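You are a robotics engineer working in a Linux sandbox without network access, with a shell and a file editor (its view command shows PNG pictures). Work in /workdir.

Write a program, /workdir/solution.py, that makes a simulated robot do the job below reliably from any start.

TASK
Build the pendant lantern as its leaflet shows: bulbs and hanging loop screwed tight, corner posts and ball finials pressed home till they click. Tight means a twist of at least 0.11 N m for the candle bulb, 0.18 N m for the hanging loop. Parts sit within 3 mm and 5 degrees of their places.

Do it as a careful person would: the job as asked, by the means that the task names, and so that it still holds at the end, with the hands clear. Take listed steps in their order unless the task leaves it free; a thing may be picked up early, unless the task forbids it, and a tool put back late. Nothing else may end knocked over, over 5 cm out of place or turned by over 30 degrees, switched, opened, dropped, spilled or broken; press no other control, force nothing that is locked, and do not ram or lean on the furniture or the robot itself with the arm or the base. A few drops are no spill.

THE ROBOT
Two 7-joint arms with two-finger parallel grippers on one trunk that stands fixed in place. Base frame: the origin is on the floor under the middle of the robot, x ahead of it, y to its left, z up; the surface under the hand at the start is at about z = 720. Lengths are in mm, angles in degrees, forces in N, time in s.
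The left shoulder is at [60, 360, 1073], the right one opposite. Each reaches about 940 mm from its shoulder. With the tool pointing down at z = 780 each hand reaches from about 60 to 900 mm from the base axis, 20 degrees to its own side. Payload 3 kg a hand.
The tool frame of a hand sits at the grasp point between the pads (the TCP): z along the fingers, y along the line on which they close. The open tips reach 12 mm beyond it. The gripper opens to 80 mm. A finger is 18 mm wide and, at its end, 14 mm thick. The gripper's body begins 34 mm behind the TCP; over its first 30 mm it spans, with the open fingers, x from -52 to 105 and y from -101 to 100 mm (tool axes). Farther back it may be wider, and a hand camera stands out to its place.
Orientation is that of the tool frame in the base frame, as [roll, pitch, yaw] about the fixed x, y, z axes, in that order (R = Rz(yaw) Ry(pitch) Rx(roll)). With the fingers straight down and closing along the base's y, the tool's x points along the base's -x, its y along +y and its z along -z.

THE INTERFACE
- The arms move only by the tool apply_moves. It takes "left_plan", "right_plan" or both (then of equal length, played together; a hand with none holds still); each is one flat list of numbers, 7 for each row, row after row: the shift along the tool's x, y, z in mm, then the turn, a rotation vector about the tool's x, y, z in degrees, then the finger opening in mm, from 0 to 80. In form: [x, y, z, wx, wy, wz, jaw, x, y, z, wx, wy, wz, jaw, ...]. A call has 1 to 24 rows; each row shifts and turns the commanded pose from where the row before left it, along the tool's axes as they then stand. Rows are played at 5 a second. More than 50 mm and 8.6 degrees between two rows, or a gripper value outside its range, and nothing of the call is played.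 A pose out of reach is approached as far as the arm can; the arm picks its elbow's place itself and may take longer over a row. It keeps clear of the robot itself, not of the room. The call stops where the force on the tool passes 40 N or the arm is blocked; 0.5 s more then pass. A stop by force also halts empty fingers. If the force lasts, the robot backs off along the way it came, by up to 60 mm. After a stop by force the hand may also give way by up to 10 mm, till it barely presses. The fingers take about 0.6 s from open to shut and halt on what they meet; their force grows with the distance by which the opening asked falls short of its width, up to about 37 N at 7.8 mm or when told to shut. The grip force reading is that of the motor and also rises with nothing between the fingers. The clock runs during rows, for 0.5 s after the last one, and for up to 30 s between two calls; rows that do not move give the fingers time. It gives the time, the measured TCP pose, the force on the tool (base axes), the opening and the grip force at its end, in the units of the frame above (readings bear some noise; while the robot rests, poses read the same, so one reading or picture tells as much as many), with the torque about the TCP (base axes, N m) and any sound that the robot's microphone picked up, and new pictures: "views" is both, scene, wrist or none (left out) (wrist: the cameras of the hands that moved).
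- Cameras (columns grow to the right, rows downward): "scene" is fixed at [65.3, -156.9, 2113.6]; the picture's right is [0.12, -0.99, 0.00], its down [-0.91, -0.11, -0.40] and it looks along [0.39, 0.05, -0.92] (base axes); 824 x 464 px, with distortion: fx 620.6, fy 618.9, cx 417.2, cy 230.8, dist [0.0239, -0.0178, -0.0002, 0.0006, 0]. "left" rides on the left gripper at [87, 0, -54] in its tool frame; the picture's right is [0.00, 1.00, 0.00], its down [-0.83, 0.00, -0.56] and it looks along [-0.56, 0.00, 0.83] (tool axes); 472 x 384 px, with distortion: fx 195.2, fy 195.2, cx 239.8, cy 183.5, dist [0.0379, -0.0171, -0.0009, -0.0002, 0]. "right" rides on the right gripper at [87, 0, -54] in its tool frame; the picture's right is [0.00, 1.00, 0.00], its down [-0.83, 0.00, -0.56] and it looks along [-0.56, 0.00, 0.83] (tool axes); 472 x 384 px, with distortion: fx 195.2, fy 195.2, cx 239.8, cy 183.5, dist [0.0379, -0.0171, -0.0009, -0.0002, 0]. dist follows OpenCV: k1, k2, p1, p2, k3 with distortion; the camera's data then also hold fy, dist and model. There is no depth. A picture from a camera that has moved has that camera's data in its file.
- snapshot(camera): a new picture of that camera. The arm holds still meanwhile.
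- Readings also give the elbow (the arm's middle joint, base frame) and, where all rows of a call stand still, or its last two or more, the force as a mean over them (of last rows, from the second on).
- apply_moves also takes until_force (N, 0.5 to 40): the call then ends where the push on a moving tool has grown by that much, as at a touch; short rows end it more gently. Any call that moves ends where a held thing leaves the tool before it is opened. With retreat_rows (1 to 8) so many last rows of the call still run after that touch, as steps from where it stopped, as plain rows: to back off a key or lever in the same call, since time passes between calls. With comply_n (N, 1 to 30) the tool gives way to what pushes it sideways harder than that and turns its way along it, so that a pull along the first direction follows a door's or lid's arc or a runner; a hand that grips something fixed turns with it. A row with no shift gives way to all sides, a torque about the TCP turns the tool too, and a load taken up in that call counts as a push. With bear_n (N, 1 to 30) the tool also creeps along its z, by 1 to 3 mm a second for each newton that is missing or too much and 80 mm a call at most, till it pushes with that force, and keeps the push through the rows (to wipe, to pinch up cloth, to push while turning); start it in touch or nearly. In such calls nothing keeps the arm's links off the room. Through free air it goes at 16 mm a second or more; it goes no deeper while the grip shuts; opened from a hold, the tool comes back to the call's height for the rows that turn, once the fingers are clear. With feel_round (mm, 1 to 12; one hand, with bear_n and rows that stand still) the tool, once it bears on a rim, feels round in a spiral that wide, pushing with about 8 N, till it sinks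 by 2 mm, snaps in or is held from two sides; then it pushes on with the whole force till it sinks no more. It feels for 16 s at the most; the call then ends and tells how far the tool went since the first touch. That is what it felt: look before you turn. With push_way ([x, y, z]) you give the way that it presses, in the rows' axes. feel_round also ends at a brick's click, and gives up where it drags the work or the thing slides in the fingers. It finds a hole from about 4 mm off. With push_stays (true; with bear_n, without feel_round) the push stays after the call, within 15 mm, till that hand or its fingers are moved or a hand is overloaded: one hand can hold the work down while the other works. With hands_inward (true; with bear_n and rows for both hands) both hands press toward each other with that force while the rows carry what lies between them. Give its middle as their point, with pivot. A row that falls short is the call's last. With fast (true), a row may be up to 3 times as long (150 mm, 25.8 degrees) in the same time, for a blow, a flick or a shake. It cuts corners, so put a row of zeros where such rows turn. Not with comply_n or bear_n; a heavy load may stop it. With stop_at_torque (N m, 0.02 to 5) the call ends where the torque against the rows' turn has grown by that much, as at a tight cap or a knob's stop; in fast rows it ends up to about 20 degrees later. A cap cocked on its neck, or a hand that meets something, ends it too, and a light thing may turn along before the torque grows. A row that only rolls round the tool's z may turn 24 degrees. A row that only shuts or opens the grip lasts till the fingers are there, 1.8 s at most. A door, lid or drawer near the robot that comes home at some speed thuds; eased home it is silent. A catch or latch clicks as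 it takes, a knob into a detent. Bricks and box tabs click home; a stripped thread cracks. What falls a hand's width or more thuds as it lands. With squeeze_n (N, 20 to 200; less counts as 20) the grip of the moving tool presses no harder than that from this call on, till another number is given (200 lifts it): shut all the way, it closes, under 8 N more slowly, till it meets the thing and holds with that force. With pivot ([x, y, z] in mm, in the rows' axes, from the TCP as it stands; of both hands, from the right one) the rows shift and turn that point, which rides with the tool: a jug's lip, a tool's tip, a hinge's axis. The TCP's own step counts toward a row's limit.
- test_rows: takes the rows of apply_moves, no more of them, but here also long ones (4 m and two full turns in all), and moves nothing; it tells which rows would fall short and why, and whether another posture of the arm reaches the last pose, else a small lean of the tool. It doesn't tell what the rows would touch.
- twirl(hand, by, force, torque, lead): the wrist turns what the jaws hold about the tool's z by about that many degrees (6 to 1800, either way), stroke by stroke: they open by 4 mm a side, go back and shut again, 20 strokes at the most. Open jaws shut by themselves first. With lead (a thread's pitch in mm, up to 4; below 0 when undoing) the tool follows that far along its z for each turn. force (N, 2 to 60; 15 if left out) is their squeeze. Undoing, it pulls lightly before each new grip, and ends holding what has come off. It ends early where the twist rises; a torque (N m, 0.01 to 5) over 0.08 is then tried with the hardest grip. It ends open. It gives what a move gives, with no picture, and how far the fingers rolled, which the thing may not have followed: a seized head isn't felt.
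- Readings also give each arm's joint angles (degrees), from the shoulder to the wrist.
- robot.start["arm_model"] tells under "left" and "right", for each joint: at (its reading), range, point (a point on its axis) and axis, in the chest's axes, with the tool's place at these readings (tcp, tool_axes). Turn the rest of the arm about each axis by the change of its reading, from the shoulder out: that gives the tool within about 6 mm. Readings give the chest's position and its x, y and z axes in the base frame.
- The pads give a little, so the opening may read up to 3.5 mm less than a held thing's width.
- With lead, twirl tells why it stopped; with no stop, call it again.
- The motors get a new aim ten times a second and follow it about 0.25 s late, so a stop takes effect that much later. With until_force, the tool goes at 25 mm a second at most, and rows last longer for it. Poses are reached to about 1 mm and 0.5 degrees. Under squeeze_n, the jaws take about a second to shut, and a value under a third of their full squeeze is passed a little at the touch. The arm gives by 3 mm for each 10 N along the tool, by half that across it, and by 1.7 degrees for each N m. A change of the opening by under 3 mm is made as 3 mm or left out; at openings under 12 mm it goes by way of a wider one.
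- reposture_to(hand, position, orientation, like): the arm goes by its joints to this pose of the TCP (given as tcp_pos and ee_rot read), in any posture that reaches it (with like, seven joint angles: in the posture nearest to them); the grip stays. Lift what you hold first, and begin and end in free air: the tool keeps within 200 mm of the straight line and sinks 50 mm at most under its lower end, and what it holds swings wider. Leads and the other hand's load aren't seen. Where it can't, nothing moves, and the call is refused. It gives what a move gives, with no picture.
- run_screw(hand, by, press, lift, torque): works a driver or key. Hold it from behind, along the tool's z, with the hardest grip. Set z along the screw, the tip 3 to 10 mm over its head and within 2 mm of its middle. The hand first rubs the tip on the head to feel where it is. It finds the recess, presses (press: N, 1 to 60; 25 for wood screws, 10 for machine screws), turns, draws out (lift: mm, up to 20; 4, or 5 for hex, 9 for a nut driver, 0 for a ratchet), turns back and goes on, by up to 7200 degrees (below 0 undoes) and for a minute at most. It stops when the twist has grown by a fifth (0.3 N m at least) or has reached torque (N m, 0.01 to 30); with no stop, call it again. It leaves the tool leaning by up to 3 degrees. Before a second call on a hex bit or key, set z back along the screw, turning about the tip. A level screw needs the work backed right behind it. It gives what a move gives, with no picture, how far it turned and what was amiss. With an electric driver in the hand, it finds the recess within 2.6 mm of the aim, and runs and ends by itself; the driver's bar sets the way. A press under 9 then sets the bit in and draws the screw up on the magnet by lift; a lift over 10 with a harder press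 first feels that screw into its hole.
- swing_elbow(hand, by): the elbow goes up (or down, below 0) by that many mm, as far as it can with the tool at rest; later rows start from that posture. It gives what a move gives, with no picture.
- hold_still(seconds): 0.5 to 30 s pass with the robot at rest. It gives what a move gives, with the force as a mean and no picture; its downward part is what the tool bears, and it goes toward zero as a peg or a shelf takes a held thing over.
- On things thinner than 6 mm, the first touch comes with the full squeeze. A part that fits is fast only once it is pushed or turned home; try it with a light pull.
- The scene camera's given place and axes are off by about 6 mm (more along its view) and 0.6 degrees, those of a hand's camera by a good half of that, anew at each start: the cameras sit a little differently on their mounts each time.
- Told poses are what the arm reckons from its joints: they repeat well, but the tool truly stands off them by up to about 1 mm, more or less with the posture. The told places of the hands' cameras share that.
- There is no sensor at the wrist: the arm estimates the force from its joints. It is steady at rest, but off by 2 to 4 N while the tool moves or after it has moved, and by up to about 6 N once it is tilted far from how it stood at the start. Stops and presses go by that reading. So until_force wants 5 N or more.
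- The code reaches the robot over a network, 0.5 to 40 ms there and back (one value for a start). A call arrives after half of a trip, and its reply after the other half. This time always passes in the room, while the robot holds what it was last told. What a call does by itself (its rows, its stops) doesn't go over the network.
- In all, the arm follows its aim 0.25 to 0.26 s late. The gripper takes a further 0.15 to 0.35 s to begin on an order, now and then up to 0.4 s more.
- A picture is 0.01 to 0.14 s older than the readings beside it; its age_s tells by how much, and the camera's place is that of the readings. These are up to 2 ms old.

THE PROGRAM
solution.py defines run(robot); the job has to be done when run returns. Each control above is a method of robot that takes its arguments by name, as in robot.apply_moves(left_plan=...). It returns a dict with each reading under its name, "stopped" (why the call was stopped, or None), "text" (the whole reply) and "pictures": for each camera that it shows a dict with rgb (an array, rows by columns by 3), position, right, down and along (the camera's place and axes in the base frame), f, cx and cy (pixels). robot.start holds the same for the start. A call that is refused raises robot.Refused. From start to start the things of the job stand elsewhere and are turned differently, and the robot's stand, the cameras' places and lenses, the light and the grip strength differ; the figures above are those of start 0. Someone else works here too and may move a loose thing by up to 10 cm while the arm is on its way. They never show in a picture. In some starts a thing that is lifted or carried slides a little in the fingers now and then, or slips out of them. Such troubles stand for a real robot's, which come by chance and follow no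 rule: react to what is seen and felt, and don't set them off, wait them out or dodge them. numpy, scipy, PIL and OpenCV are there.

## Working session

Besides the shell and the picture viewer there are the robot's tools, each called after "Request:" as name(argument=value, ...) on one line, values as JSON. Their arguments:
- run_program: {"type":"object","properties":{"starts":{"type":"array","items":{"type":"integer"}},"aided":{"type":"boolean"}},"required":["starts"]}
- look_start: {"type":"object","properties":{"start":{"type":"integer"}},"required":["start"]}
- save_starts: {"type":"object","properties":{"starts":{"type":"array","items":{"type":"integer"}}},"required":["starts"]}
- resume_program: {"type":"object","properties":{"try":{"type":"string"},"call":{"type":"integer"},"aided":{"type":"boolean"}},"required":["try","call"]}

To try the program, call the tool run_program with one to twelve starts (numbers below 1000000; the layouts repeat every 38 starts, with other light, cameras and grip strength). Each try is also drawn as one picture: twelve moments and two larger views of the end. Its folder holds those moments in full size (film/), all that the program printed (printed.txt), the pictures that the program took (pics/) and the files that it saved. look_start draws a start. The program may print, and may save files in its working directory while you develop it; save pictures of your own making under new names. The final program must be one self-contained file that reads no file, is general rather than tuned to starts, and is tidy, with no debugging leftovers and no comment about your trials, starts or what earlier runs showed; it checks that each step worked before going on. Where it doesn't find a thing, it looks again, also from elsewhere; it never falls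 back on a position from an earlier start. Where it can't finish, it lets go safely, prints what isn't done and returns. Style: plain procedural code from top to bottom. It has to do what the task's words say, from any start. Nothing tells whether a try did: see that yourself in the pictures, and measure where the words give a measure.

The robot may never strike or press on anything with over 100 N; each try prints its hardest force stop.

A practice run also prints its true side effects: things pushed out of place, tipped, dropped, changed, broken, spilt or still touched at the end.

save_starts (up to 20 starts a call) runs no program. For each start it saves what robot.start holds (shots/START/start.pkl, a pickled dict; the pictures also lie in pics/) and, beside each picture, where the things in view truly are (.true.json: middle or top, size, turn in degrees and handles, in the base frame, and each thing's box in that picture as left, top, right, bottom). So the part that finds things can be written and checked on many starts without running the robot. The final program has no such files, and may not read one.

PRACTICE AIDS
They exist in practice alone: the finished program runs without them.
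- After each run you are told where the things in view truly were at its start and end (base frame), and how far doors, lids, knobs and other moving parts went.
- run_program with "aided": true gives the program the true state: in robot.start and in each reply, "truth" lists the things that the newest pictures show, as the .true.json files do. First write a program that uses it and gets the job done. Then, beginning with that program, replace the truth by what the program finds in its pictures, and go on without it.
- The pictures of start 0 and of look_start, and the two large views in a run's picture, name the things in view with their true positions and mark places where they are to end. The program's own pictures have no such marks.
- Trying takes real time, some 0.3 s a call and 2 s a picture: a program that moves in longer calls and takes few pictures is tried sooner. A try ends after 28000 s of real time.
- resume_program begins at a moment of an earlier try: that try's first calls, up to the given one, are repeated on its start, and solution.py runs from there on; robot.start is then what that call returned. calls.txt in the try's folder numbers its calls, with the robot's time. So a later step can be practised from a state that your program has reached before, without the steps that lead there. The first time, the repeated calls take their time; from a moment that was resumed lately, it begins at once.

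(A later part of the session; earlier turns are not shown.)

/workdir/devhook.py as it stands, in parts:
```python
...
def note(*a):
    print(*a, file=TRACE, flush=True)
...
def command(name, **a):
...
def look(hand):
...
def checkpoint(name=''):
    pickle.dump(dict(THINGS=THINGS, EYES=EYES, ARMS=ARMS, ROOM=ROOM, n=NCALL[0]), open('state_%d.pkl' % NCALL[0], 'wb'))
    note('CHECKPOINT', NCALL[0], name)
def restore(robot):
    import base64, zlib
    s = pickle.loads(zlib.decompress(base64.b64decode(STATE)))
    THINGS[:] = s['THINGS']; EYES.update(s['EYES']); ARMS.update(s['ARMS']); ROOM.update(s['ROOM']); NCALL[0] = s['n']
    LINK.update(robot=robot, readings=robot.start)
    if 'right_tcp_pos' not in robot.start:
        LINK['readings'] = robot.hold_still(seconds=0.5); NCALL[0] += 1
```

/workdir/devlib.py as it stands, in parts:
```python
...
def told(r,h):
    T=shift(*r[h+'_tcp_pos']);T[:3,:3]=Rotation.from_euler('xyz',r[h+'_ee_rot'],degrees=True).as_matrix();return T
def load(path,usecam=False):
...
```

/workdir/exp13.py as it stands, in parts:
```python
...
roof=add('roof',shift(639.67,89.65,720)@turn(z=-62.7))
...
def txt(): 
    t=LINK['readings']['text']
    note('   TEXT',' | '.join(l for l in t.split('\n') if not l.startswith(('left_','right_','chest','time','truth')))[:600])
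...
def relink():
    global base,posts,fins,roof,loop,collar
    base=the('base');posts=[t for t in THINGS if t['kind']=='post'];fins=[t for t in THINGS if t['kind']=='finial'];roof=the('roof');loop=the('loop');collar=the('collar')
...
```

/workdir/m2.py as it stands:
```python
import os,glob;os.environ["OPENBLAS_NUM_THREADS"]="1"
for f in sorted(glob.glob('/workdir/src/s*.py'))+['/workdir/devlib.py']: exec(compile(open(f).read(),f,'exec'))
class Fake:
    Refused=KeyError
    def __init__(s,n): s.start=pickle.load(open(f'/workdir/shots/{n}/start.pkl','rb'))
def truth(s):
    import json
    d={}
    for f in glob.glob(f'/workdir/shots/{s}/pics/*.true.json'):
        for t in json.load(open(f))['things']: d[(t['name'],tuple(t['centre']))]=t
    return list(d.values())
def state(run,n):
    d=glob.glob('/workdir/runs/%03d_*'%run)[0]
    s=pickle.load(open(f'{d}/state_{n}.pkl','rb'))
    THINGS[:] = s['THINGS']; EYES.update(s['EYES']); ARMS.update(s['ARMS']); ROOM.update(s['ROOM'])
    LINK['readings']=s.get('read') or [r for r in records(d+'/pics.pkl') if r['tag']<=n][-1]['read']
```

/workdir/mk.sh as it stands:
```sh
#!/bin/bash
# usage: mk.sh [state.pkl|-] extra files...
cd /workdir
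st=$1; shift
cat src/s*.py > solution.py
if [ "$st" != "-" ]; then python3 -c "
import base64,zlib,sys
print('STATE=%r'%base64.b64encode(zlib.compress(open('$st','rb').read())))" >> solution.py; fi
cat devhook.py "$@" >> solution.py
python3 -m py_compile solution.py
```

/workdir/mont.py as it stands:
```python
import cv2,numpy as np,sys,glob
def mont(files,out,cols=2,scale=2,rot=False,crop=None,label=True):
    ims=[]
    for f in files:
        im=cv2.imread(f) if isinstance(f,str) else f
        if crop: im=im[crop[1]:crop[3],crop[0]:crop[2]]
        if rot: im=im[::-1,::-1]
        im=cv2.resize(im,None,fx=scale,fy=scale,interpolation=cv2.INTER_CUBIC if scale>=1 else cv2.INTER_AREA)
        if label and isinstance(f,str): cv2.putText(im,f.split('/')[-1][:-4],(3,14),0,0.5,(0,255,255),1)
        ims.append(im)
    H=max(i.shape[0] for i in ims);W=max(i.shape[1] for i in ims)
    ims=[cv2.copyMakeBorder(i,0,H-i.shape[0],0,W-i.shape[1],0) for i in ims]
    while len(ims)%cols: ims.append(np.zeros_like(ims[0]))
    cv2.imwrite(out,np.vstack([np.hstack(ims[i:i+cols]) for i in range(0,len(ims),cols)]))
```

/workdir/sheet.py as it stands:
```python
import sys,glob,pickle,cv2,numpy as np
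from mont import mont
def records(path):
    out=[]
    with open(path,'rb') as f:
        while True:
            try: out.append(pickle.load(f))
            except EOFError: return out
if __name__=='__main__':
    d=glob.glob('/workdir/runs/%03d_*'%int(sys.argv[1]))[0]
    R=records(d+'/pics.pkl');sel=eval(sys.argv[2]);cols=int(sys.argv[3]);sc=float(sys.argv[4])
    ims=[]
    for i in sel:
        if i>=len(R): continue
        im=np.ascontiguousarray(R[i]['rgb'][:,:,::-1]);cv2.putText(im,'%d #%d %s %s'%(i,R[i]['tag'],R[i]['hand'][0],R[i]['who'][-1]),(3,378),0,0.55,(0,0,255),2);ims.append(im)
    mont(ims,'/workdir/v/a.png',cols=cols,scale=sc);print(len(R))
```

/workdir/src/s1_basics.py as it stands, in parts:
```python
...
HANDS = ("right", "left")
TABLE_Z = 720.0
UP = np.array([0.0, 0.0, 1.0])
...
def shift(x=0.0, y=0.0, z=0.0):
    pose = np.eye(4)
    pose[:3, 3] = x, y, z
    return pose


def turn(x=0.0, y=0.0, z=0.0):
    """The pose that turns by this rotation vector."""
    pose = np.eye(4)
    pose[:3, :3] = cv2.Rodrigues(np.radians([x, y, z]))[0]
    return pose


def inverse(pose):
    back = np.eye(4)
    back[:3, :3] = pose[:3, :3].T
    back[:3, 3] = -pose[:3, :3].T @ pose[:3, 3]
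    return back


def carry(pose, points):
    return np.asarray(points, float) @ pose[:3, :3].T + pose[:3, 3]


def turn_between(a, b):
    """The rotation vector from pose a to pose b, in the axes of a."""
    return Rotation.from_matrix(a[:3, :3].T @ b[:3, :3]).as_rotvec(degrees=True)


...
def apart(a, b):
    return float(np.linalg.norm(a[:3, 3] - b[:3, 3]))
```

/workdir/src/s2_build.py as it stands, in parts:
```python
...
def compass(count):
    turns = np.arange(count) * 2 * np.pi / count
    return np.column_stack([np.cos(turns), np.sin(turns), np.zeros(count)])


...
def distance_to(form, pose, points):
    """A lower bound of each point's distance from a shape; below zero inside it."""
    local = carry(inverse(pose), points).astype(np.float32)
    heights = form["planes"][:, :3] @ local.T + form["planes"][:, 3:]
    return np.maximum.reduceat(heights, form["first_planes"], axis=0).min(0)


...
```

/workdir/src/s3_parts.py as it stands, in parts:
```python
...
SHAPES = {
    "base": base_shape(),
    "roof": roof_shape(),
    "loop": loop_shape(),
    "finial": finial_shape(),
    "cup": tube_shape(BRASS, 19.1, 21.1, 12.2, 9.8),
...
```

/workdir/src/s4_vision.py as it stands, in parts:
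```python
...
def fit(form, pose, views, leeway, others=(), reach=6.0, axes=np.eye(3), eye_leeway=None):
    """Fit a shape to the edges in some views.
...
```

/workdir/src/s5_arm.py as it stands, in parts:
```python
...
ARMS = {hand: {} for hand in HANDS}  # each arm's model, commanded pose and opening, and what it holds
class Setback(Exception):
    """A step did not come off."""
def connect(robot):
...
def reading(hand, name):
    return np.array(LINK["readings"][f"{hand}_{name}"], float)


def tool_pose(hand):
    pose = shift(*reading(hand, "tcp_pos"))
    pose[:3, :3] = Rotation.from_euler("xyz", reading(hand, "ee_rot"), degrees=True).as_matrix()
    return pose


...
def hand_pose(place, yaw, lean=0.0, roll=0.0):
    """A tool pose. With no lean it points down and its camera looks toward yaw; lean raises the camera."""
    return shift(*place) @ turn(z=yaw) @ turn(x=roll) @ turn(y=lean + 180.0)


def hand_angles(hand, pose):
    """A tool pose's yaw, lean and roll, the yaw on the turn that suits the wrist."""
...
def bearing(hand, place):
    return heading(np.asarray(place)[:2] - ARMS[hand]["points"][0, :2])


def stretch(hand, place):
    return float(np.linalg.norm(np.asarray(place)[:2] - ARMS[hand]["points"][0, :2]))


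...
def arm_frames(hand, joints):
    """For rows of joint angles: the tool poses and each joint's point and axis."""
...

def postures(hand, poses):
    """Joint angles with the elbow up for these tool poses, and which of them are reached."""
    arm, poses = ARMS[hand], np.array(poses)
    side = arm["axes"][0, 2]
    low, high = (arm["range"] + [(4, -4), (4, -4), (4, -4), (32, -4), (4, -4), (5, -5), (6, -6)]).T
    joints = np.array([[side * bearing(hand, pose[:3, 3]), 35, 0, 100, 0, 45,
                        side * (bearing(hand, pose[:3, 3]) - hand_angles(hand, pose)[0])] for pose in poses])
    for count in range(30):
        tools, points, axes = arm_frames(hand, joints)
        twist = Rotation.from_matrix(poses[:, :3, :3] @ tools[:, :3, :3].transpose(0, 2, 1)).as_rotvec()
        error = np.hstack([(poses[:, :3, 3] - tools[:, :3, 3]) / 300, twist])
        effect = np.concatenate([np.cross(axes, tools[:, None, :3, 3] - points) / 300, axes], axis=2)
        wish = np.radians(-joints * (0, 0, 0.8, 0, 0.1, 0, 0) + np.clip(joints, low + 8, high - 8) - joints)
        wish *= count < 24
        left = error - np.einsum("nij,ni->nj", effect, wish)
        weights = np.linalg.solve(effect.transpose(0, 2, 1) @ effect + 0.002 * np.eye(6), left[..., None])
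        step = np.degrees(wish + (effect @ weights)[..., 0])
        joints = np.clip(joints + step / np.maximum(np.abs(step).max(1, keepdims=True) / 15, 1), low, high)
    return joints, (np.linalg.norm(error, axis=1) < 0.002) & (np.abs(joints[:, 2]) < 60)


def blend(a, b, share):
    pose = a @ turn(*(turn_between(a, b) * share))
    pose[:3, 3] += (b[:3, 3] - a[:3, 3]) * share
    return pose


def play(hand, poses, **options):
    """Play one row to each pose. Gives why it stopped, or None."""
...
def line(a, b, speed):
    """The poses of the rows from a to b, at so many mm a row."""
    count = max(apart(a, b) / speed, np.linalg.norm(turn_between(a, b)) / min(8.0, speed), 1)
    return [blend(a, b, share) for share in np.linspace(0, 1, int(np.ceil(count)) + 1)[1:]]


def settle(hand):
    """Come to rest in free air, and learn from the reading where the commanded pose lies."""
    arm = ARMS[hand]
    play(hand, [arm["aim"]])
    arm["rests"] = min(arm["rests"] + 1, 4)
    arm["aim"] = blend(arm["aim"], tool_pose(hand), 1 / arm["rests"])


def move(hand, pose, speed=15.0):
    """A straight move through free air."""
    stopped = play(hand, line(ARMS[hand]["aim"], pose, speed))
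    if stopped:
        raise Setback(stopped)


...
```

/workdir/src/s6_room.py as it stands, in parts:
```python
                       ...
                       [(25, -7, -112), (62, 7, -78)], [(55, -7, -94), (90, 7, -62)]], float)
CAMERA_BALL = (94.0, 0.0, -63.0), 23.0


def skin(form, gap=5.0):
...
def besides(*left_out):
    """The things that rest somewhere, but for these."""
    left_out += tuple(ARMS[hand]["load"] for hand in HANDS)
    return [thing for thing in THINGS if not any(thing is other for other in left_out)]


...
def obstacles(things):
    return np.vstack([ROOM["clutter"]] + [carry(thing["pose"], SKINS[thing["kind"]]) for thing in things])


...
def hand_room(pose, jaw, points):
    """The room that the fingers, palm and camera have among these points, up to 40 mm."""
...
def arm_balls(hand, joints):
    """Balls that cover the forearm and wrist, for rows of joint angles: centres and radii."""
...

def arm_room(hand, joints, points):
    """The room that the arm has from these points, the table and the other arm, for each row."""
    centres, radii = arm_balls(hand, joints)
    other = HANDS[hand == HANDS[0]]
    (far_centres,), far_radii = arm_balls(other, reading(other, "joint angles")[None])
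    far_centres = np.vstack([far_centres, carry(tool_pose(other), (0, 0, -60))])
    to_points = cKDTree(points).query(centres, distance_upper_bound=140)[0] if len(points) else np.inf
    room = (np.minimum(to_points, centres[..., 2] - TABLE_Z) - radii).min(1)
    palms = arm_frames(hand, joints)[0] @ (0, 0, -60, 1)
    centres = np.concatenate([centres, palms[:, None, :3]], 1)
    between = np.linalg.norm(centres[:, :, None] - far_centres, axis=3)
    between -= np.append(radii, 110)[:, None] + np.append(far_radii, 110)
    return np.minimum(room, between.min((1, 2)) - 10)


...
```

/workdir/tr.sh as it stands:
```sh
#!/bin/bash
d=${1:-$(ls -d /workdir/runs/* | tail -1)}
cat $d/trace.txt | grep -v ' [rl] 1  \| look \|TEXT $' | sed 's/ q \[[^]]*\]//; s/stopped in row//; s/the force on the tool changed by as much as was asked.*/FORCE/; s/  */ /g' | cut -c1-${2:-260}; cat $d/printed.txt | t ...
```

```bash
cd /workdir && ./tr.sh | sed 's/FORCE/F/;s/np.int64//g' | cut -c1-260; python3 sheet.py 20 'range(0,10)' 5 0.8
```

```text
#58 t70 r 12 [639.3 88.5 832.2] [180.2 0. 0.1] F [-1.3 0.1 1.7] w 49.4 0.0 
#59 t71 r 21 {'stop_at_torque': 0.05} [639.4 88.3 832.1] [178.6 -0. 0.1] F [-0.3 -0.4 0.2] w 49.4 0.2 3 (right hand): the torque grew by the amount asked; the commanded pose is now the measured one 
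 torque [-0.03, 0.23, 0.11]
#61 t73 r 21 {'stop_at_torque': 0.05} [639.7 88.1 833.1] [162.2 -0.1 0. ] F [-1.3 0.3 0.2] w 49.4 0.0 4 (right hand): the torque grew by the amount asked; the commanded pose is now the measured one 
 torque [0.07, 0.01, 0.0]
#62 t74 r 3 [639. 88.8 833.1] [180. 0. 0.1] F [-1.2 -0.7 0.7] w 49.4 0.2 
#63 t75 r 20 {'stop_at_torque': 0.1} [639.6 88.5 833.1] [177.4 -0.1 -0. ] F [-1.2 1. 0.7] w 49.4 0.0 3 (right hand): the torque grew by the amount asked; the commanded pose is now the measured one 
 torque [-0.23, 0.06, -0.05]
#65 t76 r 21 {'stop_at_torque': 0.1} [639.4 88.7 832.8] [177.1 -0.1 -0. ] F [-0.6 0.7 1.4] w 49.4 0.1 2 (right hand): the torque grew by the amount asked; the commanded pose is now the measured one 
 torque [-0.17, 0.21, 0.04]
#67 t80 r 20 {'stop_at_torque': 0.2} [639.4 89.1 832.9] [161.9 -0.2 -0.1] F [ 0.7 -0.8 0.6] w 49.4 0.1 11 (right hand): the torque grew by the amount asked; the commanded pose is now the measured one 
 torque [0.37, 0.4, 0.03]
#68 t82 r 3 [639. 88.2 833.3] [179.9 -0.1 -0.1] F [-0.7 -0.6 1.3] w 49.4 0.0 
#69 t87 r 21 {'stop_at_torque': 0.2} [638.5 88.5 832.7] [19.6 0.2 0.2] F [-1.2 1. 0.7] w 49.4 0.0 
 torque [-0.2, 0.04, 0.15]
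#70 t92 r 21 [639.2 88.3 832.2] [180.2 -0.3 -0.1] F [0.1 0.1 0.4] w 49.4 0.1 
#73 t114 r twirl {'by': 360, 'force': 15, 'lead': 1.25, 'torque': 0.3} [639.3 88.2 832.6] [82.5 0. 0.1] F [-1.4 -0.1 0.9] w 33.5 0.1 it turns too hard, or the strokes slip, at about 0.14 N m {'fingers rolled': 73.0, 'strokes': 3}
 TEXT fingers rolled: 73.0 | strokes: 3 | stopped: it turns too hard, or the strokes slip, at about 0.14 N m
TRUTH [([639.0, 88.0, 756.0], 0, -62.0)]
CHECKPOINT 75 
#76 t116 r 4 {'squeeze_n': 200} [639.3 88.2 832.6] [82.5 0. 0.1] F [-1.4 0. 0.9] w 6.5 26.7 
 torque [0.12, 0.07, 0.11]
#77 t118 r 3 [639.2 88.2 832.6] [81. 0. 0.1] F [-1.3 0. 0.4] w 6.5 26.3 
 torque [0.11, -0.09, 0.03]
#78 t119 r 3 [639.2 88.2 832.5] [79.5 -0. 0.1] F [-0.7 0.2 1.1] w 6.5 26.4 
 torque [0.22, 0.09, 0.11]
#79 t120 r 3 [639.2 88.2 832.5] [78. 0. 0.1] F [-0.8 0.4 0.5] w 6.5 25.9 
 torque [0.04, 0.02, 0.06]
#80 t121 r 3 [639.2 88.2 832.5] [76.5 0. 0.1] F [-0.4 -0.4 0.4] w 6.5 26.4 
 torque [0.15, 0.1, 0.19]
#81 t122 r 3 [639.2 88.2 832.5] [75.2 -0. 0.1] F [-1.2 -0.2 0.4] w 6.5 26.1 
 torque [-0.01, 0.03, 0.19]
#82 t123 r 3 [639.2 88.2 832.5] [73.4 0. 0.1] F [-0.2 -1.1 0.6] w 6.5 25.9 
 torque [0.17, 0.11, 0.21]
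#83 t124 r 3 [639.2 88.2 832.5] [72.2 -0. 0.1] F [-1.1 -0.8 0.6] w 6.5 25.6 
 torque [0.12, 0.04, 0.16]
#84 t125 r 3 [639.2 88.2 832.5] [70.4 -0. 0.1] F [-0.3 -0.8 0.5] w 6.5 25.4 
 torque [0.06, 0.18, 0.01]
TRUTH [([639.0, 88.0, 756.0], 0, -62.0)]
#87 t128 r 4 {'squeeze_n': 200} [639.2 88.2 832.5] [70.4 -0. 0.1] F [-0.3 -0.7 0.5] w 39.5 0.0 
#88 t129 r 2 [638.9 87.7 852.1] [70.4 -0. 0.1] F [-0.2 -0.8 -0.4] w 39.5 0.0 
[639.3 88.2 788.8] tilt 0.0 dir 153 yaw 72.5 0.8666666666666667
4
```

```bash
cd /workdir && cat > exp.py <<'EOF'
def tidy_posture(h): pass
def run(robot):
    restore(robot);relink();h='right';thing=collar
    for mode in ('plain','comply','feel'):
      for dx,dy in [(0,0)]+[(d*a,d*b) for d in ((0.7,1.3) if mode!='feel' else (2,)) for a,b in((1,0),(-1,0),(0,1),(0,-1))]:
        v=look(h);roof['pose'],a=fit(SHAPES['roof'],roof['pose'],[v],(2,2,.01,0,0,1),[(SHAPES['collar'],v['tool']@thing['grip'])])
        P,b=fit(SHAPES['collar'],v['tool']@thing['grip'],[v],(.7,.4,.1,.2,.2,0),axes=v['tool'][:3,:3]);g=inverse(v['tool'])@P
        mouth=carry(roof['pose'],(0,0,71))
        T=hand_pose((0,0,0),60);T=shift(*(mouth+(dx,dy,0)-(T@g)[:3,3]))@T
        move(h,shift(z=3)@T,3);settle(h)
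        foot=(tool_pose(h)@g)[:3,3]-mouth
        if mode=='feel': s=play(h,[ARMS[h]['aim']]*3,bear_n=6,feel_round=4);txt()
        else: s=play(h,line(ARMS[h]['aim'],shift(z=-8)@T,1.2),until_force=6,**({'comply_n':2} if mode=='comply' else {}))
        end=(tool_pose(h)@g)[:3,3]-mouth
        note('PROBE',mode,dx,dy,foot,'end',end,bool(s),reading(h,'force'),hand_angles(h,tool_pose(h)),roof['pose'][:3,3])
        move(h,shift(z=14-end[2])@ARMS[h]['aim'],5);move(h,shift(z=9)@T,3)
EOF
./mk.sh runs/017_start13/state_12.pkl exp13.py exp.py
```

```text
(no output)
```

Request:
resume_program(try="017_start13", call=12)

```text
start 13: the program ran to its end; ended at 215 s after 161 calls; force stops 2, the hardest at 40 N; side effects: ln crown is still touched; picture: runs/021_start13/film.png
truly, at the start (base frame, mm): lantern base middle [534.0, -154.0, 765.0], turned 87.0 degrees; drip cup middle [894.0, -219.0, 726.0], turned 43.0 degrees; candle sleeve middle [701.0, -183.0, 747.0], turned 119.0 degrees; drip cup middle [546.0, -322.0, 726.0], turned 114.0 degrees; candle sleeve middle [403.0, -160.0, 747.0], turned 94.0 degrees; drip cup middle [747.0, -279.0, 726.0], turned -48.0 degrees; candle sleeve middle [433.0, -314.0, 747.0], turned 83.0 degrees; lantern roof middle [639.0, 89.0, 756.0], turned -63.0 degrees; crown collar middle [714.0, -122.0, 726.0], turned 58.0 degrees; candle bulb middle [747.0, -450.0, 736.0], turned -144.0 degrees; candle bulb middle [400.0, -238.0, 736.0], turned -122.0 degrees; candle bulb middle [440.0, -482.0, 736.0], turned 155.0 degrees; corner post middle [547.0, 274.0, 825.0], turned -87.0 degrees; ball finial middle [431.0, 90.0, 729.0], turned -100.0 degrees; corner post middle [603.0, 277.0, 825.0], turned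 -87.0 degrees; ball finial middle [470.0, 34.0, 729.0], turned 123.0 degrees
truly, at the end (base frame, mm): lantern base middle [534.0, -154.0, 765.0], turned 87.0 degrees; drip cup middle [894.0, -219.0, 726.0], turned 43.0 degrees; candle sleeve middle [701.0, -183.0, 747.0], turned 119.0 degrees; drip cup middle [546.0, -322.0, 726.0], turned 114.0 degrees; candle sleeve middle [403.0, -160.0, 747.0], turned 94.0 degrees; drip cup middle [747.0, -279.0, 726.0], turned -48.0 degrees; candle sleeve middle [433.0, -314.0, 747.0], turned 83.0 degrees; lantern roof middle [633.0, 81.0, 756.0], turned -64.0 degrees; crown collar middle [631.0, 76.0, 808.0], turned -165.0 degrees; candle bulb middle [747.0, -450.0, 736.0], turned -144.0 degrees; candle bulb middle [400.0, -238.0, 736.0], turned -122.0 degrees; candle bulb middle [440.0, -482.0, 736.0], turned 155.0 degrees; corner post middle [547.0, 274.0, 825.0], turned -87.0 degrees; ball finial middle [431.0, 90.0, 729.0], turned -100.0 degrees; corner post middle [603.0, 277.0, 825.0], turned -87.0 degrees; ball finial middle [470.0, 34.0, 729.0], turned 123.0 degrees
```

```bash
cd /workdir && ./tr.sh | grep -v '^#' | cut -c1-260
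```

```text
PROBE plain 0 0 [0.1 0.3 3.1] end [ 0.4 -0.2 -8.5] False [-0.3 -0.5 0.1] [60.3 0. 0.2] [639.5 88.2 720. ]
PROBE plain 0.7 0.0 [ 1. -0. 2.8] end [ 0.7 0.2 -7.9] False [-1.2 0.7 -0.3] [59.8 0. 0.2] [639.1 88.1 720. ]
PROBE plain -0.7 0.0 [-0.4 0.3 3. ] end [-0.6 0.6 -8. ] False [-0.9 0.2 0.5] [59.8 0. 0.2] [639.4 88.1 720. ]
PROBE plain 0.0 0.7 [-0.2 0.4 3.2] end [ 0.4 0.9 -7.6] False [-0.8 0. 0.3] [59.8 0. 0.2] [638.8 88.1 720. ]
PROBE plain 0.0 -0.7 [ 0.7 -1.2 2.9] end [ 0.2 -0.5 -8.4] False [-0.1 0.1 1.4] [60.1 0.1 -0.2] [638.9 88.2 720. ]
PROBE plain 1.3 0.0 [1.4 0.5 3.1] end [ 1.4 0.2 -7.8] False [-0.4 0.1 0.8] [60.1 0.1 -0.2] [638.9 87.3 720. ]
PROBE plain -1.3 0.0 [-1.2 0.3 3. ] end [-1.1 0.3 -7.7] False [-0.2 -0.1 0.9] [60.2 -0. 0.3] [639.4 87.5 720. ]
PROBE plain 0.0 1.3 [0.2 0.9 3.3] end [ 0.4 1.3 -8.2] False [-1. -0.8 1.1] [60.2 0.1 -0.2] [639.1 87.6 720. ]
PROBE plain 0.0 -1.3 [ 0.2 -1.4 2.8] end [ 0.1 -1.3 -7.9] False [-0.3 0.7 -0.1] [60.1 0.1 -0.2] [639. 87.6 720. ]
PROBE comply 0 0 [0. 0.6 2.9] end [ 0.1 0.1 -8.7] False [-0.4 -0.8 0.8] [60.7 -0. 0.3] [638.6 86.7 720. ]
PROBE comply 0.7 0.0 [0.7 0.4 2.7] end [ 0.5 0.2 -7.7] False [-0.5 -0.1 0.4] [60.4 0.2 0.9] [638.8 86.7 720. ]
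PROBE comply -0.7 0.0 [-0.8 -0.1 3.2] end [-0.9 0.4 -8.3] False [0.7 0.5 0.8] [59.8 0.3 0.5] [638.9 86.6 720. ]
PROBE comply 0.0 0.7 [-0.1 0.7 3.1] end [-0.1 1. -8.2] False [-1.3 0.3 0.2] [60.4 -0.2 -0. ] [638.6 86.2 720. ]
PROBE comply 0.0 -0.7 [-0.2 -1. 2.9] end [-0.2 -0.5 -7.7] False [-0.3 -0.9 1.3] [59.5 -0.7 -0.6] [638.3 86.2 720. ]
PROBE comply 1.3 0.0 [ 1.1 -0. 2.9] end [ 0.9 -0. -7.4] False [-0.9 0.3 0.8] [60.5 -0.3 0. ] [638. 85.6 720. ]
PROBE comply -1.3 0.0 [-0.6 -0.2 3.1] end [-1.3 0.7 -8.1] False [-0.9 -0.1 0.9] [60. 0.1 0.1] [637.9 85.8 720. ]
PROBE comply 0.0 1.3 [0.4 1.2 2.9] end [ 0.2 1.1 -7.8] False [-0.2 -0.4 1. ] [60. -0.4 0. ] [637.2 85.5 720. ]
PROBE comply 0.0 -1.3 [-0.5 -1.3 3.2] end [-0.6 -1.7 -7.7] False [-1.3 0.1 -0.5] [59.9 -0.1 0.4] [637.2 85.7 720. ]
 TEXT right joints allow a turn about the tool's z of: [160.0, -210.0] | the right tool went since the first touch: [-0.4, -0.8, -1.8]
PROBE feel 0 0 [ 0.6 -0.3 2.9] end [ 0.6 -0.8 -21.7] False [ 1.3 -0.5 4.9] [60.1 -0.2 -0.1] [636.2 84.3 720. ]
 TEXT right joints allow a turn about the tool's z of: [160.0, -210.0] | the right tool went since the first touch: [-2.5, 2.6, -20.0] | 3 (right hand): it sank and bears again, or is held from two sides; the commanded pose is now the measured one
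PROBE feel 2 0 [ 2.6 -0.5 3.2] end [ 0.7 2.7 -21.4] True [-0.1 -0.6 1.4] [60.2 -0. -0.1] [635.7 82.8 720. ]
 TEXT right joints allow a turn about the tool's z of: [160.0, -210.0] | the right tool went since the first touch: [2.5, 0.2, -20.0] | 3 (right hand): it sank and bears again, or is held from two sides; the commanded pose is now the measured one
PROBE feel -2 0 [-1.8 0.6 3.1] end [ 1. 1.2 -21.7] True [-0.6 0.7 0.9] [59.7 -0. -0.1] [634. 82.3 720. ]
 TEXT right joints allow a turn about the tool's z of: [160.0, -210.0] | stops so far: 1, the hardest at 40 N | 3 (right hand): the force on the tool passed its limit at 40 N (the readings are from after the stop); the commanded pose is now the measured one
PROBE feel 0 2 [-0.6 2.2 2.8] end [-0.9 2.1 -1.5] True [-0.4 -0.1 1.7] [60.2 -0. -0.1] [633.3 80.5 720. ]
 TEXT right joints allow a turn about the tool's z of: [160.0, -210.0] | stops so far: 2, the hardest at 40 N | 3 (right hand): the force on the tool passed its limit at 40 N (the readings are from after the stop); the commanded pose is now the measured one
PROBE feel 0 -2 [ 0.2 -1.9 3.4] end [ 0. -1.8 -1.6] True [-0.5 0.1 0.9] [59.7 -0. -0.1] [633.3 80.6 720. ]
```

```bash
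cd /workdir && cat > t.py <<'EOF'
from m2 import *
for s in range(20):
    st=Fake(s).start;T=truth(s)
    g=lambda n:[t['centre'][:2] for t in T if n in t['name']]
    A=np.array([t['centre'] for t in T])
    print(s,np.round(st['left_tcp_pos']).astype(int),np.round(st['right_tcp_pos']).astype(int),np.round(st['chest position']).astype(int),'base',g('base'),'roof',g('roof'),'post',g('post')[:1],A.min(0)[:2],A.max(0)[:2])
EOF
python3 t.py; ls runs/004_start2/pics | wc -l;  python3 - <<'EOF'
import sys;sys.path.insert(0,'/workdir')
from m2 import *
connect(Fake(2))
R=records('/workdir/runs/004_start2/pics.pkl')
for i,r in enumerate(R): T=told(r['read'],r['hand']);print(i,r['hand'],T[:3,3].round(),hand_angles(r['hand'],T).round())
EOF
```

```text
0 [ 623  141 1010] [ 526 -301 1079] [   0    0 1073] base [[675.0, -150.0]] roof [[715.0, 78.0]] post [[557.0, 249.0]] [ 483. -565.] [866. 249.]
1 [ 551  276 1014] [ 646 -259 1070] [   0    0 1073] base [[607.0, -17.0]] roof [[582.0, 261.0]] post [[490.0, 433.0]] [ 356. -369.] [744. 433.]
2 [525 293 996] [ 590 -294 1033] [   0    0 1073] base [[547.0, -34.0]] roof [[516.0, 170.0]] post [[321.0, 313.0]] [ 262. -463.] [693. 349.]
3 [ 486  212 1016] [ 584 -201 1038] [   0    0 1073] base [[701.0, -58.0]] roof [[779.0, 173.0]] post [[586.0, 324.0]] [ 544. -433.] [901. 324.]
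4 [ 546  266 1051] [ 559 -223 1078] [   0    0 1073] base [[661.0, 63.0]] roof [[718.0, 271.0]] post [[497.0, 438.0]] [ 474. -382.] [832. 438.]
5 [ 560  266 1082] [ 497 -227 1028] [   0    0 1073] base [[627.0, -8.0]] roof [[660.0, 215.0]] post [[592.0, 387.0]] [ 404. -447.] [820. 387.]
6 [ 602  239 1072] [ 518 -269 1064] [   0    0 1073] base [[675.0, -68.0]] roof [[600.0, 161.0]] post [[586.0, 341.0]] [ 429. -474.] [759. 341.]
7 [ 576  289 1075] [ 546 -195  986] [   0    0 1073] base [[680.0, -81.0]] roof [[716.0, 162.0]] post [[605.0, 321.0]] [ 496. -463.] [902. 321.]
8 [ 532  195 1010] [ 489 -358  981] [   0    0 1073] base [[570.0, -77.0]] roof [[594.0, 125.0]] post [[522.0, 268.0]] [ 384. -545.] [746. 275.]
9 [ 464  248 1051] [ 640 -151 1006] [   0    0 1073] base [[725.0, -4.0]] roof [[801.0, 215.0]] post [[675.0, 363.0]] [ 526. -443.] [878. 372.]
10 [ 631  289 1004] [ 535 -142 1070] [   0    0 1073] base [[675.0, 0.0]] roof [[624.0, 219.0]] post [[582.0, 373.0]] [ 463. -408.] [858. 374.]
11 [ 486  276 1054] [ 501 -172 1020] [   0    0 1073] base [[716.0, -47.0]] roof [[675.0, 159.0]] post [[591.0, 334.0]] [ 501. -433.] [917. 334.]
12 [579 341 998] [ 620 -206 1007] [   0    0 1073] base [[663.0, -1.0]] roof [[651.0, 212.0]] post [[560.0, 372.0]] [ 421. -440.] [823. 380.]
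13 [ 627  207 1000] [ 616 -321 1054] [   0    0 1073] base [[534.0, -154.0]] roof [[639.0, 89.0]] post [[547.0, 274.0]] [ 400. -482.] [894. 277.]
14 [ 550  106 1063] [ 467 -260  987] [   0    0 1073] base [[662.0, -136.0]] roof [[713.0, 100.0]] post [[572.0, 276.0]] [ 488. -487.] [834. 277.]
15 [ 514  118 1024] [ 514 -443 1075] [   0    0 1073] base [[616.0, -170.0]] roof [[700.0, 36.0]] post [[605.0, 206.0]] [ 432. -576.] [810. 217.]
16 [ 573  252 1032] [ 586 -216 1067] [   0    0 1073] base [[685.0, 66.0]] roof [[681.0, 268.0]] post [[533.0, 435.0]] [ 489. -382.] [897. 435.]
17 [ 475  221 1052] [ 566 -167 1046] [   0    0 1073] base [[744.0, 14.0]] roof [[726.0, 213.0]] post [[610.0, 361.0]] [ 486. -416.] [843. 362.]
18 [574 153 991] [ 517 -331 1040] [   0    0 1073] base [[621.0, -149.0]] roof [[705.0, 65.0]] post [[603.0, 224.0]] [ 479. -543.] [858. 224.]
19 [681 139 988] [ 515 -364  986] [   0    0 1073] base [[565.0, -121.0]] roof [[590.0, 141.0]] post [[532.0, 283.0]] [ 364. -532.] [735. 284.]
6Traceback (most recent call last):
  File "<stdin>", line 4, in <module>
  File "/workdir/devlib.py", line 68, in records
    with open(path,'rb') as f:
         ~~~~^^^^^^^^^^^
FileNotFoundError: [Errno 2] No such file or directory: '/workdir/runs/004_start2/pics.pkl'
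```

```bash
cd /workdir && python3 - <<'EOF'
s=open('src/s5_arm.py').read()
a=s.index('def postures(');b=s.index('def blend(')
s=s[:a]+'''def stepped(hand, joints, poses, wish=0.0):
    """Rows of joint angles moved toward tool poses by the least motion, as the robot does it."""
    tools, points, axes = arm_frames(hand, joints)
    twist = Rotation.from_matrix(poses[:, :3, :3] @ tools[:, :3, :3].transpose(0, 2, 1)).as_rotvec()
    error = np.hstack([(poses[:, :3, 3] - tools[:, :3, 3]) / 300, twist])
    effect = np.concatenate([np.cross(axes, tools[:, None, :3, 3] - points) / 300, axes], axis=2)
    left = error - np.einsum("nij,ni->nj", effect, np.radians(wish + 0 * joints))
    weights = np.linalg.solve(effect.transpose(0, 2, 1) @ effect + 0.0005 * np.eye(6), left[..., None])
    step = wish + np.degrees(effect @ weights)[..., 0]
    return joints + step / np.maximum(np.abs(step).max(1, keepdims=True) / 20, 1)


def spare_turn(hand, joints, poses):
    """How far each row of joint angles stays from the limits; below zero where it misses its pose."""
    low, high = ARMS[hand]["range"].T
    low = low + (0, 0, 0, 28, 0, 0, 0)  # the elbow is straight well before its stop
    spare = np.minimum(joints - low, high - joints).min(1)
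    miss = np.linalg.norm((arm_frames(hand, joints)[0] - poses)[:, :3] * (100, 100, 100, 1), axis=(1, 2))
    return np.where(miss < 1.5, np.minimum(spare, 85 - np.abs(joints[:, 2])), -1.0)


def postures(hand, poses):
    """The joint angles at these tool poses, when the arm comes from above with its elbow up."""
    poses, side = np.array(poses), ARMS[hand]["axes"][0, 2]
    starts, joints = [], []
    for pose in poses:
        yaw, way = hand_angles(hand, pose)[0], bearing(hand, pose[:3, 3])
        inward = turn(z=way)[:3, 0] * min(650 - stretch(hand, pose[:3, 3]), 0)
        starts.append(hand_pose(pose[:3, 3] + inward + 60 * UP, yaw))
        joints.append([side * way, 25, 0, 120, 0, 35, side * (way - yaw)])
    starts, joints = np.array(starts), np.array(joints)
    for _ in range(8):
        joints = stepped(hand, joints, starts, -joints * (0, 0, 1, 0, 0, 0, 0))
    turns = Rotation.from_matrix(starts[:, :3, :3].transpose(0, 2, 1) @ poses[:, :3, :3]).as_rotvec()
    for share in np.minimum(np.arange(1, 25) / 20, 1):
        between = starts + share * (poses - starts)
        between[:, :3, :3] = starts[:, :3, :3] @ Rotation.from_rotvec(share * turns).as_matrix()
        joints = stepped(hand, joints, between)
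    return joints


def follow(hand, joints, poses):
    """The joint angles that the arm goes through along these poses."""
    rows = [np.array(joints, float)[None]]
    for pose in poses:
        rows.append(stepped(hand, stepped(hand, rows[-1], pose[None]), pose[None]))
    return np.vstack(rows[1:])


'''+s[b:]
open('src/s5_arm.py','w').write(s)

s=open('src/s6_room.py').read()
a=s.index('def arm_room(')
s=s[:a]+'''def arm_room(hand, joints, tree):
    """The room that the arm has from the table and a tree of points, for rows of joint angles."""
    centres, radii = arm_balls(hand, joints)
    nearest = tree.query(centres, distance_upper_bound=140)[0]
    return (np.minimum(nearest, centres[..., 2] - TABLE_Z) - radii).min(1)


def load_room(load, pose, points):
    """The room that a held thing has among these points, up to 40 mm."""
    if load is None:
        return 40.0
    form, at = SHAPES[load["kind"]], pose @ load["grip"]
    near = points[(np.abs(points - carry(at, form["middle"])) < form["radius"] + 40).all(1)]
    return min(distance_to(form, at, near).min(initial=40.0), carry(at, form["corners"])[:, 2].min() - TABLE_Z)


def sweep(hand, a, b, speed):
    """The poses of the rows from a to b, turning the way round that the wrist can."""
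    start, end = hand_angles(hand, a), hand_angles(hand, b)
    count = int(np.ceil(max(apart(a, b) / speed, np.linalg.norm(end - start) / min(7.5, 0.35 * speed), 1)))
    return [hand_pose(a[:3, 3] + share * (b[:3, 3] - a[:3, 3]), *(start + share * (end - start)))
            for share in np.linspace(0, 1, count + 1)[1:]]


def ways_up(hand, pose, level, clear):
    """Up to two poses at this level to which the hand can rise, straight up if it can."""
    rise = max(level - pose[2, 3], 0)
    inward = -carry(turn(z=bearing(hand, pose[:3, 3])), compass(8)[[0, 1, 7, 2, 6, 3, 5, 4]])
    sides = [np.zeros(3)] + [out * way for out in (45, 110) for way in inward]
    tops = [shift(*(side + rise * UP)) @ pose for side in sides]
    reached = spare_turn(hand, postures(hand, tops), np.array(tops)) > 2
    return list(itertools.islice((top for top, good in zip(tops, reached) if good and clear(pose, top)), 2))


def routes(hand, start, goal, clear):
    """Ways from start to goal as lists of corners, the low and short ones first."""
    low, high = sorted((start[2, 3], goal[2, 3]))
    yield [goal]
    for level in [*np.arange(low, high - 20, 50), *(high + np.array([0, 25, 55, 90, 130, 180, 240, 310]))]:
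        for up, over in itertools.product(*[ways_up(hand, pose, level, clear) for pose in (start, goal)]):
            middle = (up[:3, 3] + over[:3, 3]) / 2
            first, last = hand_angles(hand, up), hand_angles(hand, over)
            yield [up, over, goal]
            yield [up, hand_pose(over[:3, 3], *first), over, goal]
            yield [up, hand_pose(up[:3, 3], *last), over, goal]
            for out in (stretch(hand, middle), 560.0, 420.0):
                place = middle + (out - stretch(hand, middle)) * turn(z=bearing(hand, middle))[:3, 0]
                yield [up, hand_pose(place, (first[0] + last[0]) / 2), over, goal]
                yield [up, hand_pose(place, first[0]), hand_pose(place, last[0]), over, goal]


def find_way(hand, joints, start, goal, onward, jaw, load):
    """The corners of a way that keeps hand, load and arm clear and lets the arm go on to a pose, or None."""
    points = obstacles(besides())
    tree, known = cKDTree(points), {}

    def room(pose):
        key = pose.round(2).tobytes()
        if key not in known:
            known[key] = min(hand_room(pose, jaw, points), load_room(load, pose, points))
        return known[key]

    def clear(a, b):
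        return all(room(pose) >= min(margin, *[room(end) - 1 + 0.01 * margin * apart(pose, end) for end in (start, goal)])
                   for pose in sweep(hand, a, b, 15.0))

    present = arm_room(hand, joints[None], tree)[0]
    for margin in (18.0, 7.0):
        for corners in routes(hand, start, goal, clear):
            if all(clear(a, b) for a, b in zip([start] + corners, corners)):
                rows = [pose for a, b in zip([start] + corners, corners + [onward]) for pose in sweep(hand, a, b, 30.0)]
                angles = follow(hand, joints, rows)
                if (spare_turn(hand, angles, np.array(rows))[1:].min() > 1
                        and arm_room(hand, angles, tree).min() > min(margin, present - 2)):
                    return corners
    return None


def lift_elbow(hand):
    command("swing_elbow", hand=hand, by=300)
    ARMS[hand].update(aim=tool_pose(hand), rests=0)


def park(hand):
    """Put a hand well out of the other's way, and bring its arm back into its easy posture."""
    side = np.sign(ARMS[hand]["points"][0, 1])
    pose = hand_pose((380, side * 560, SURVEY_Z + 40), side * 30)
    if apart(ARMS[hand]["aim"], pose) > 30:
        travel(hand, pose, parking=True)
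        easy = postures(hand, [pose])[0]
        if np.abs(easy - reading(hand, "joint angles")).max() > 30:
            command("reposture_to", hand=hand, position=pose[:3, 3].tolist(), like=easy.tolist(),
                    orientation=Rotation.from_matrix(pose[:3, :3]).as_euler("xyz", degrees=True).tolist())
            ARMS[hand].update(aim=tool_pose(hand), rests=0)


def travel(hand, goal, onward=None, parking=False):
    """Go to a pose in free air, in a posture from which the hand can go straight on to onward."""
    arm = ARMS[hand]
    if not parking:
        park(HANDS[hand == HANDS[0]])
    jaw = max(arm["jaw"], float(reading(hand, "grip_width")))
    for _ in range(2):
        corners = find_way(hand, reading(hand, "joint angles"), arm["aim"], goal,
                           goal if onward is None else onward, jaw, arm["load"])
        if corners:
            break
        lift_elbow(hand)
    else:
        raise Setback(f"there is no clear way for the {hand} hand")
    legs = [(a, b) for a, b in zip([arm["aim"]] + corners, corners) if b is goal or not np.allclose(a, b)]
    stopped = play(hand, [pose for a, b in legs for pose in sweep(hand, a, b, 25.0 if arm["load"] else 35.0) + [b]])
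    if stopped or apart(arm["aim"], goal) > 3 or np.linalg.norm(turn_between(arm["aim"], goal)) > 2:
        raise Setback(stopped or f"the {hand} hand fell short")
'''
s=s.replace('CAMERA_BALL = (94.0, 0.0, -63.0), 23.0\n','CAMERA_BALL = (94.0, 0.0, -63.0), 23.0\nSURVEY_Z = TABLE_Z + 320.0  # a hand at this height clears everything on the table\n')
open('src/s6_room.py','w').write(s)
EOF
sed -i "s/ROOM=ROOM, n=NCALL\[0\])/ROOM=ROOM, n=NCALL[0], read={k: v for k, v in LINK['readings'].items() if k not in ('pictures', 'text', 'truth')})/" devhook.py
cat > exp.py <<'EOF'
def run(robot):
    connect(robot)
    for h in HANDS:
        move(h,shift(z=max(SURVEY_Z-ARMS[h]['aim'][2,3],2))@ARMS[h]['aim'],30)
    for h,ys in (('right',(-520,-320,-120)),('left',(80,260,440))):
        for i,y in enumerate(ys):
            for x in (480,680)[::(-1)**i]:
                travel(h,hand_pose((x,y,SURVEY_Z),0,25 if x<600 else 15));look(h)
    checkpoint()
EOF
./mk.sh - exp.py
```

```text
(no output)
```

Request:
run_program(starts=[2], aided=true)

```text
start 2: the program ran to its end; ended at 45 s after 40 calls; force stops 0; side effects: none; picture: runs/022_start2/film.png
truly, at the start (base frame, mm): lantern base middle [547.0, -34.0, 765.0], turned 0.0 degrees; drip cup middle [480.0, -463.0, 726.0], turned 91.0 degrees; candle sleeve middle [357.0, -133.0, 747.0], turned 67.0 degrees; drip cup middle [364.0, -245.0, 726.0], turned -16.0 degrees; candle sleeve middle [262.0, -114.0, 747.0], turned -155.0 degrees; drip cup middle [693.0, -169.0, 726.0], turned -59.0 degrees; candle sleeve middle [512.0, -266.0, 747.0], turned -155.0 degrees; lantern roof middle [516.0, 170.0, 756.0], turned -89.0 degrees; crown collar middle [343.0, -72.0, 726.0], turned -47.0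 degrees; candle bulb middle [632.0, -178.0, 736.0], turned -44.0 degrees; candle bulb middle [476.0, -215.0, 736.0], turned -71.0 degrees; candle bulb middle [548.0, -167.0, 736.0], turned -140.0 degrees; corner post middle [321.0, 313.0, 825.0], turned -89.0 degrees; ball finial middle [374.0, 217.0, 729.0], turned 80.0 degrees; corner post middle [377.0, 313.0, 825.0], turned -89.0 degrees; ball finial middle [540.0, 349.0, 729.0], turned -177.0 degrees
truly, at the end (base frame, mm): lantern base middle [547.0, -34.0, 765.0], turned 0.0 degrees; drip cup middle [480.0, -463.0, 726.0], turned 91.0 degrees; candle sleeve middle [357.0, -133.0, 747.0], turned 67.0 degrees; drip cup middle [364.0, -245.0, 726.0], turned -16.0 degrees; candle sleeve middle [262.0, -114.0, 747.0], turned -155.0 degrees; drip cup middle [693.0, -169.0, 726.0], turned -59.0 degrees; candle sleeve middle [512.0, -266.0, 747.0], turned -155.0 degrees; lantern roof middle [516.0, 170.0, 756.0], turned -89.0 degrees; crown collar middle [343.0, -72.0, 726.0], turned -47.0 degrees; candle bulb middle [632.0, -178.0, 736.0], turned -44.0 degrees; candle bulb middle [476.0, -215.0, 736.0], turned -71.0 degrees; candle bulb middle [548.0, -167.0, 736.0], turned -140.0 degrees; corner post middle [321.0, 313.0, 825.0], turned -89.0 degrees; ball finial middle [374.0, 217.0, 729.0], turned 80.0 degrees; corner post middle [377.0, 313.0, 825.0], turned -89.0 degrees; ball finial middle [540.0, 349.0, 729.0], turned -177.0 degrees
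```

```bash
cd /workdir && grep -v ' [rl] 1  \| look ' runs/022_start2/trace.txt | cut -c1-200; python3 sheet.py 22 'range(0,12)' 4 0.95
```

```text
#2 t2 l 2  [ 524.7  292.4 1040.1] [ 0. -0.  0.] F [ 0.7  1.1 -0.5] w 80.0 0.0 q [  6 -11   3 136   1  55   8]  
#3 t5 l 10  [ 379.4  559.9 1079.8] [29.9  0.1 -0.2] F [-0.4  1.1 -1.3] w 80.0 0.1 q [-16 -32 -15 148  -9  64   5]  
#4 t7 r 9  [ 479.6 -519.7 1040.2] [-0.1 25.1  0.2] F [ 0.6 -0.3  0.7] w 80.0 0.0 q [ -7   0 -11 121  -7  83 -15]  
#7 t10 r 7  [ 680.3 -520.  1039.6] [-0.2 15.3 -0. ] F [-0.6  0.4  0.2] w 80.0 0.1 q [ -7  28  -8  82   0  85 -15]  
#10 t13 r 7  [ 679.7 -320.  1039.7] [ 0.  14.8 -0.1] F [ 0.8 -1.3  1.2] w 80.0 0.1 q [ 5 24 -2 88  2 83  3]  
#13 t16 r 7  [ 479.7 -320.8 1039.9] [-0.1 24.9  0. ] F [ 0.9 -0.5  1.3] w 80.0 0.1 q [  6  -4  -1 126   2  83   4]  
#16 t19 r 7  [ 479.5 -120.2 1039. ] [-0.1 24.9 -0.1] F [0.9 0.1 0.8] w 80.0 0.1 q [ 16   4  10 116  10  83  23]  
#19 t21 r 7  [ 679.3 -120.3 1039.1] [ 0.2 15.   0.1] F [-0.5 -0.1 -0.1] w 80.0 0.1 q [15 32  7 75  2 87 20]  
#22 t26 r 17  [ 380.4 -560.4 1079.9] [-30.1  -0.1   0.1] F [0.2 0.3 0.8] w 80.0 0.0 q [-12 -32 -18 147 -10  64   7]  
#23 t30 l 16  [ 479.5   79.7 1039. ] [ 0.  25.1 -0.1] F [-0.1  0.3 -0.9] w 80.0 0.2 q [ 14   8  16 112  10  83  27]  
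#26 t33 l 7  [ 680.2   79.4 1040. ] [-0.1 15.1  0.1] F [ 0.7  0.2 -0.7] w 80.0 0.0 q [15 36 12 69 -1 89 25]  
#29 t36 l 7  [ 680.7  259.9 1041.1] [-0.1 15.1 -0. ] F [ 0.2  0.4 -0.5] w 80.0 0.1 q [ 3 25  7 86 -1 84 10]  
#32 t39 l 7  [ 480.   259.5 1039.8] [-0.  24.8  0.3] F [-0.9  0.8 -1.5] w 80.0 0.0 q [  3  -3   8 124   5  83  10]  
#35 t41 l 7  [ 480.   439.4 1040.3] [ 0.  24.9  0.2] F [ 0.4  2.1 -1.1] w 80.0 0.0 q [ -7  -4  -2 125  -4  83  -7]  
#38 t44 l 7  [ 680.   439.8 1040.6] [ 0.2 15.  -0.1] F [ 0.   0.  -0.1] w 80.0 0.1 q [-6 24 -1 87 -1 84 -6]  
CHECKPOINT 40 
12
```

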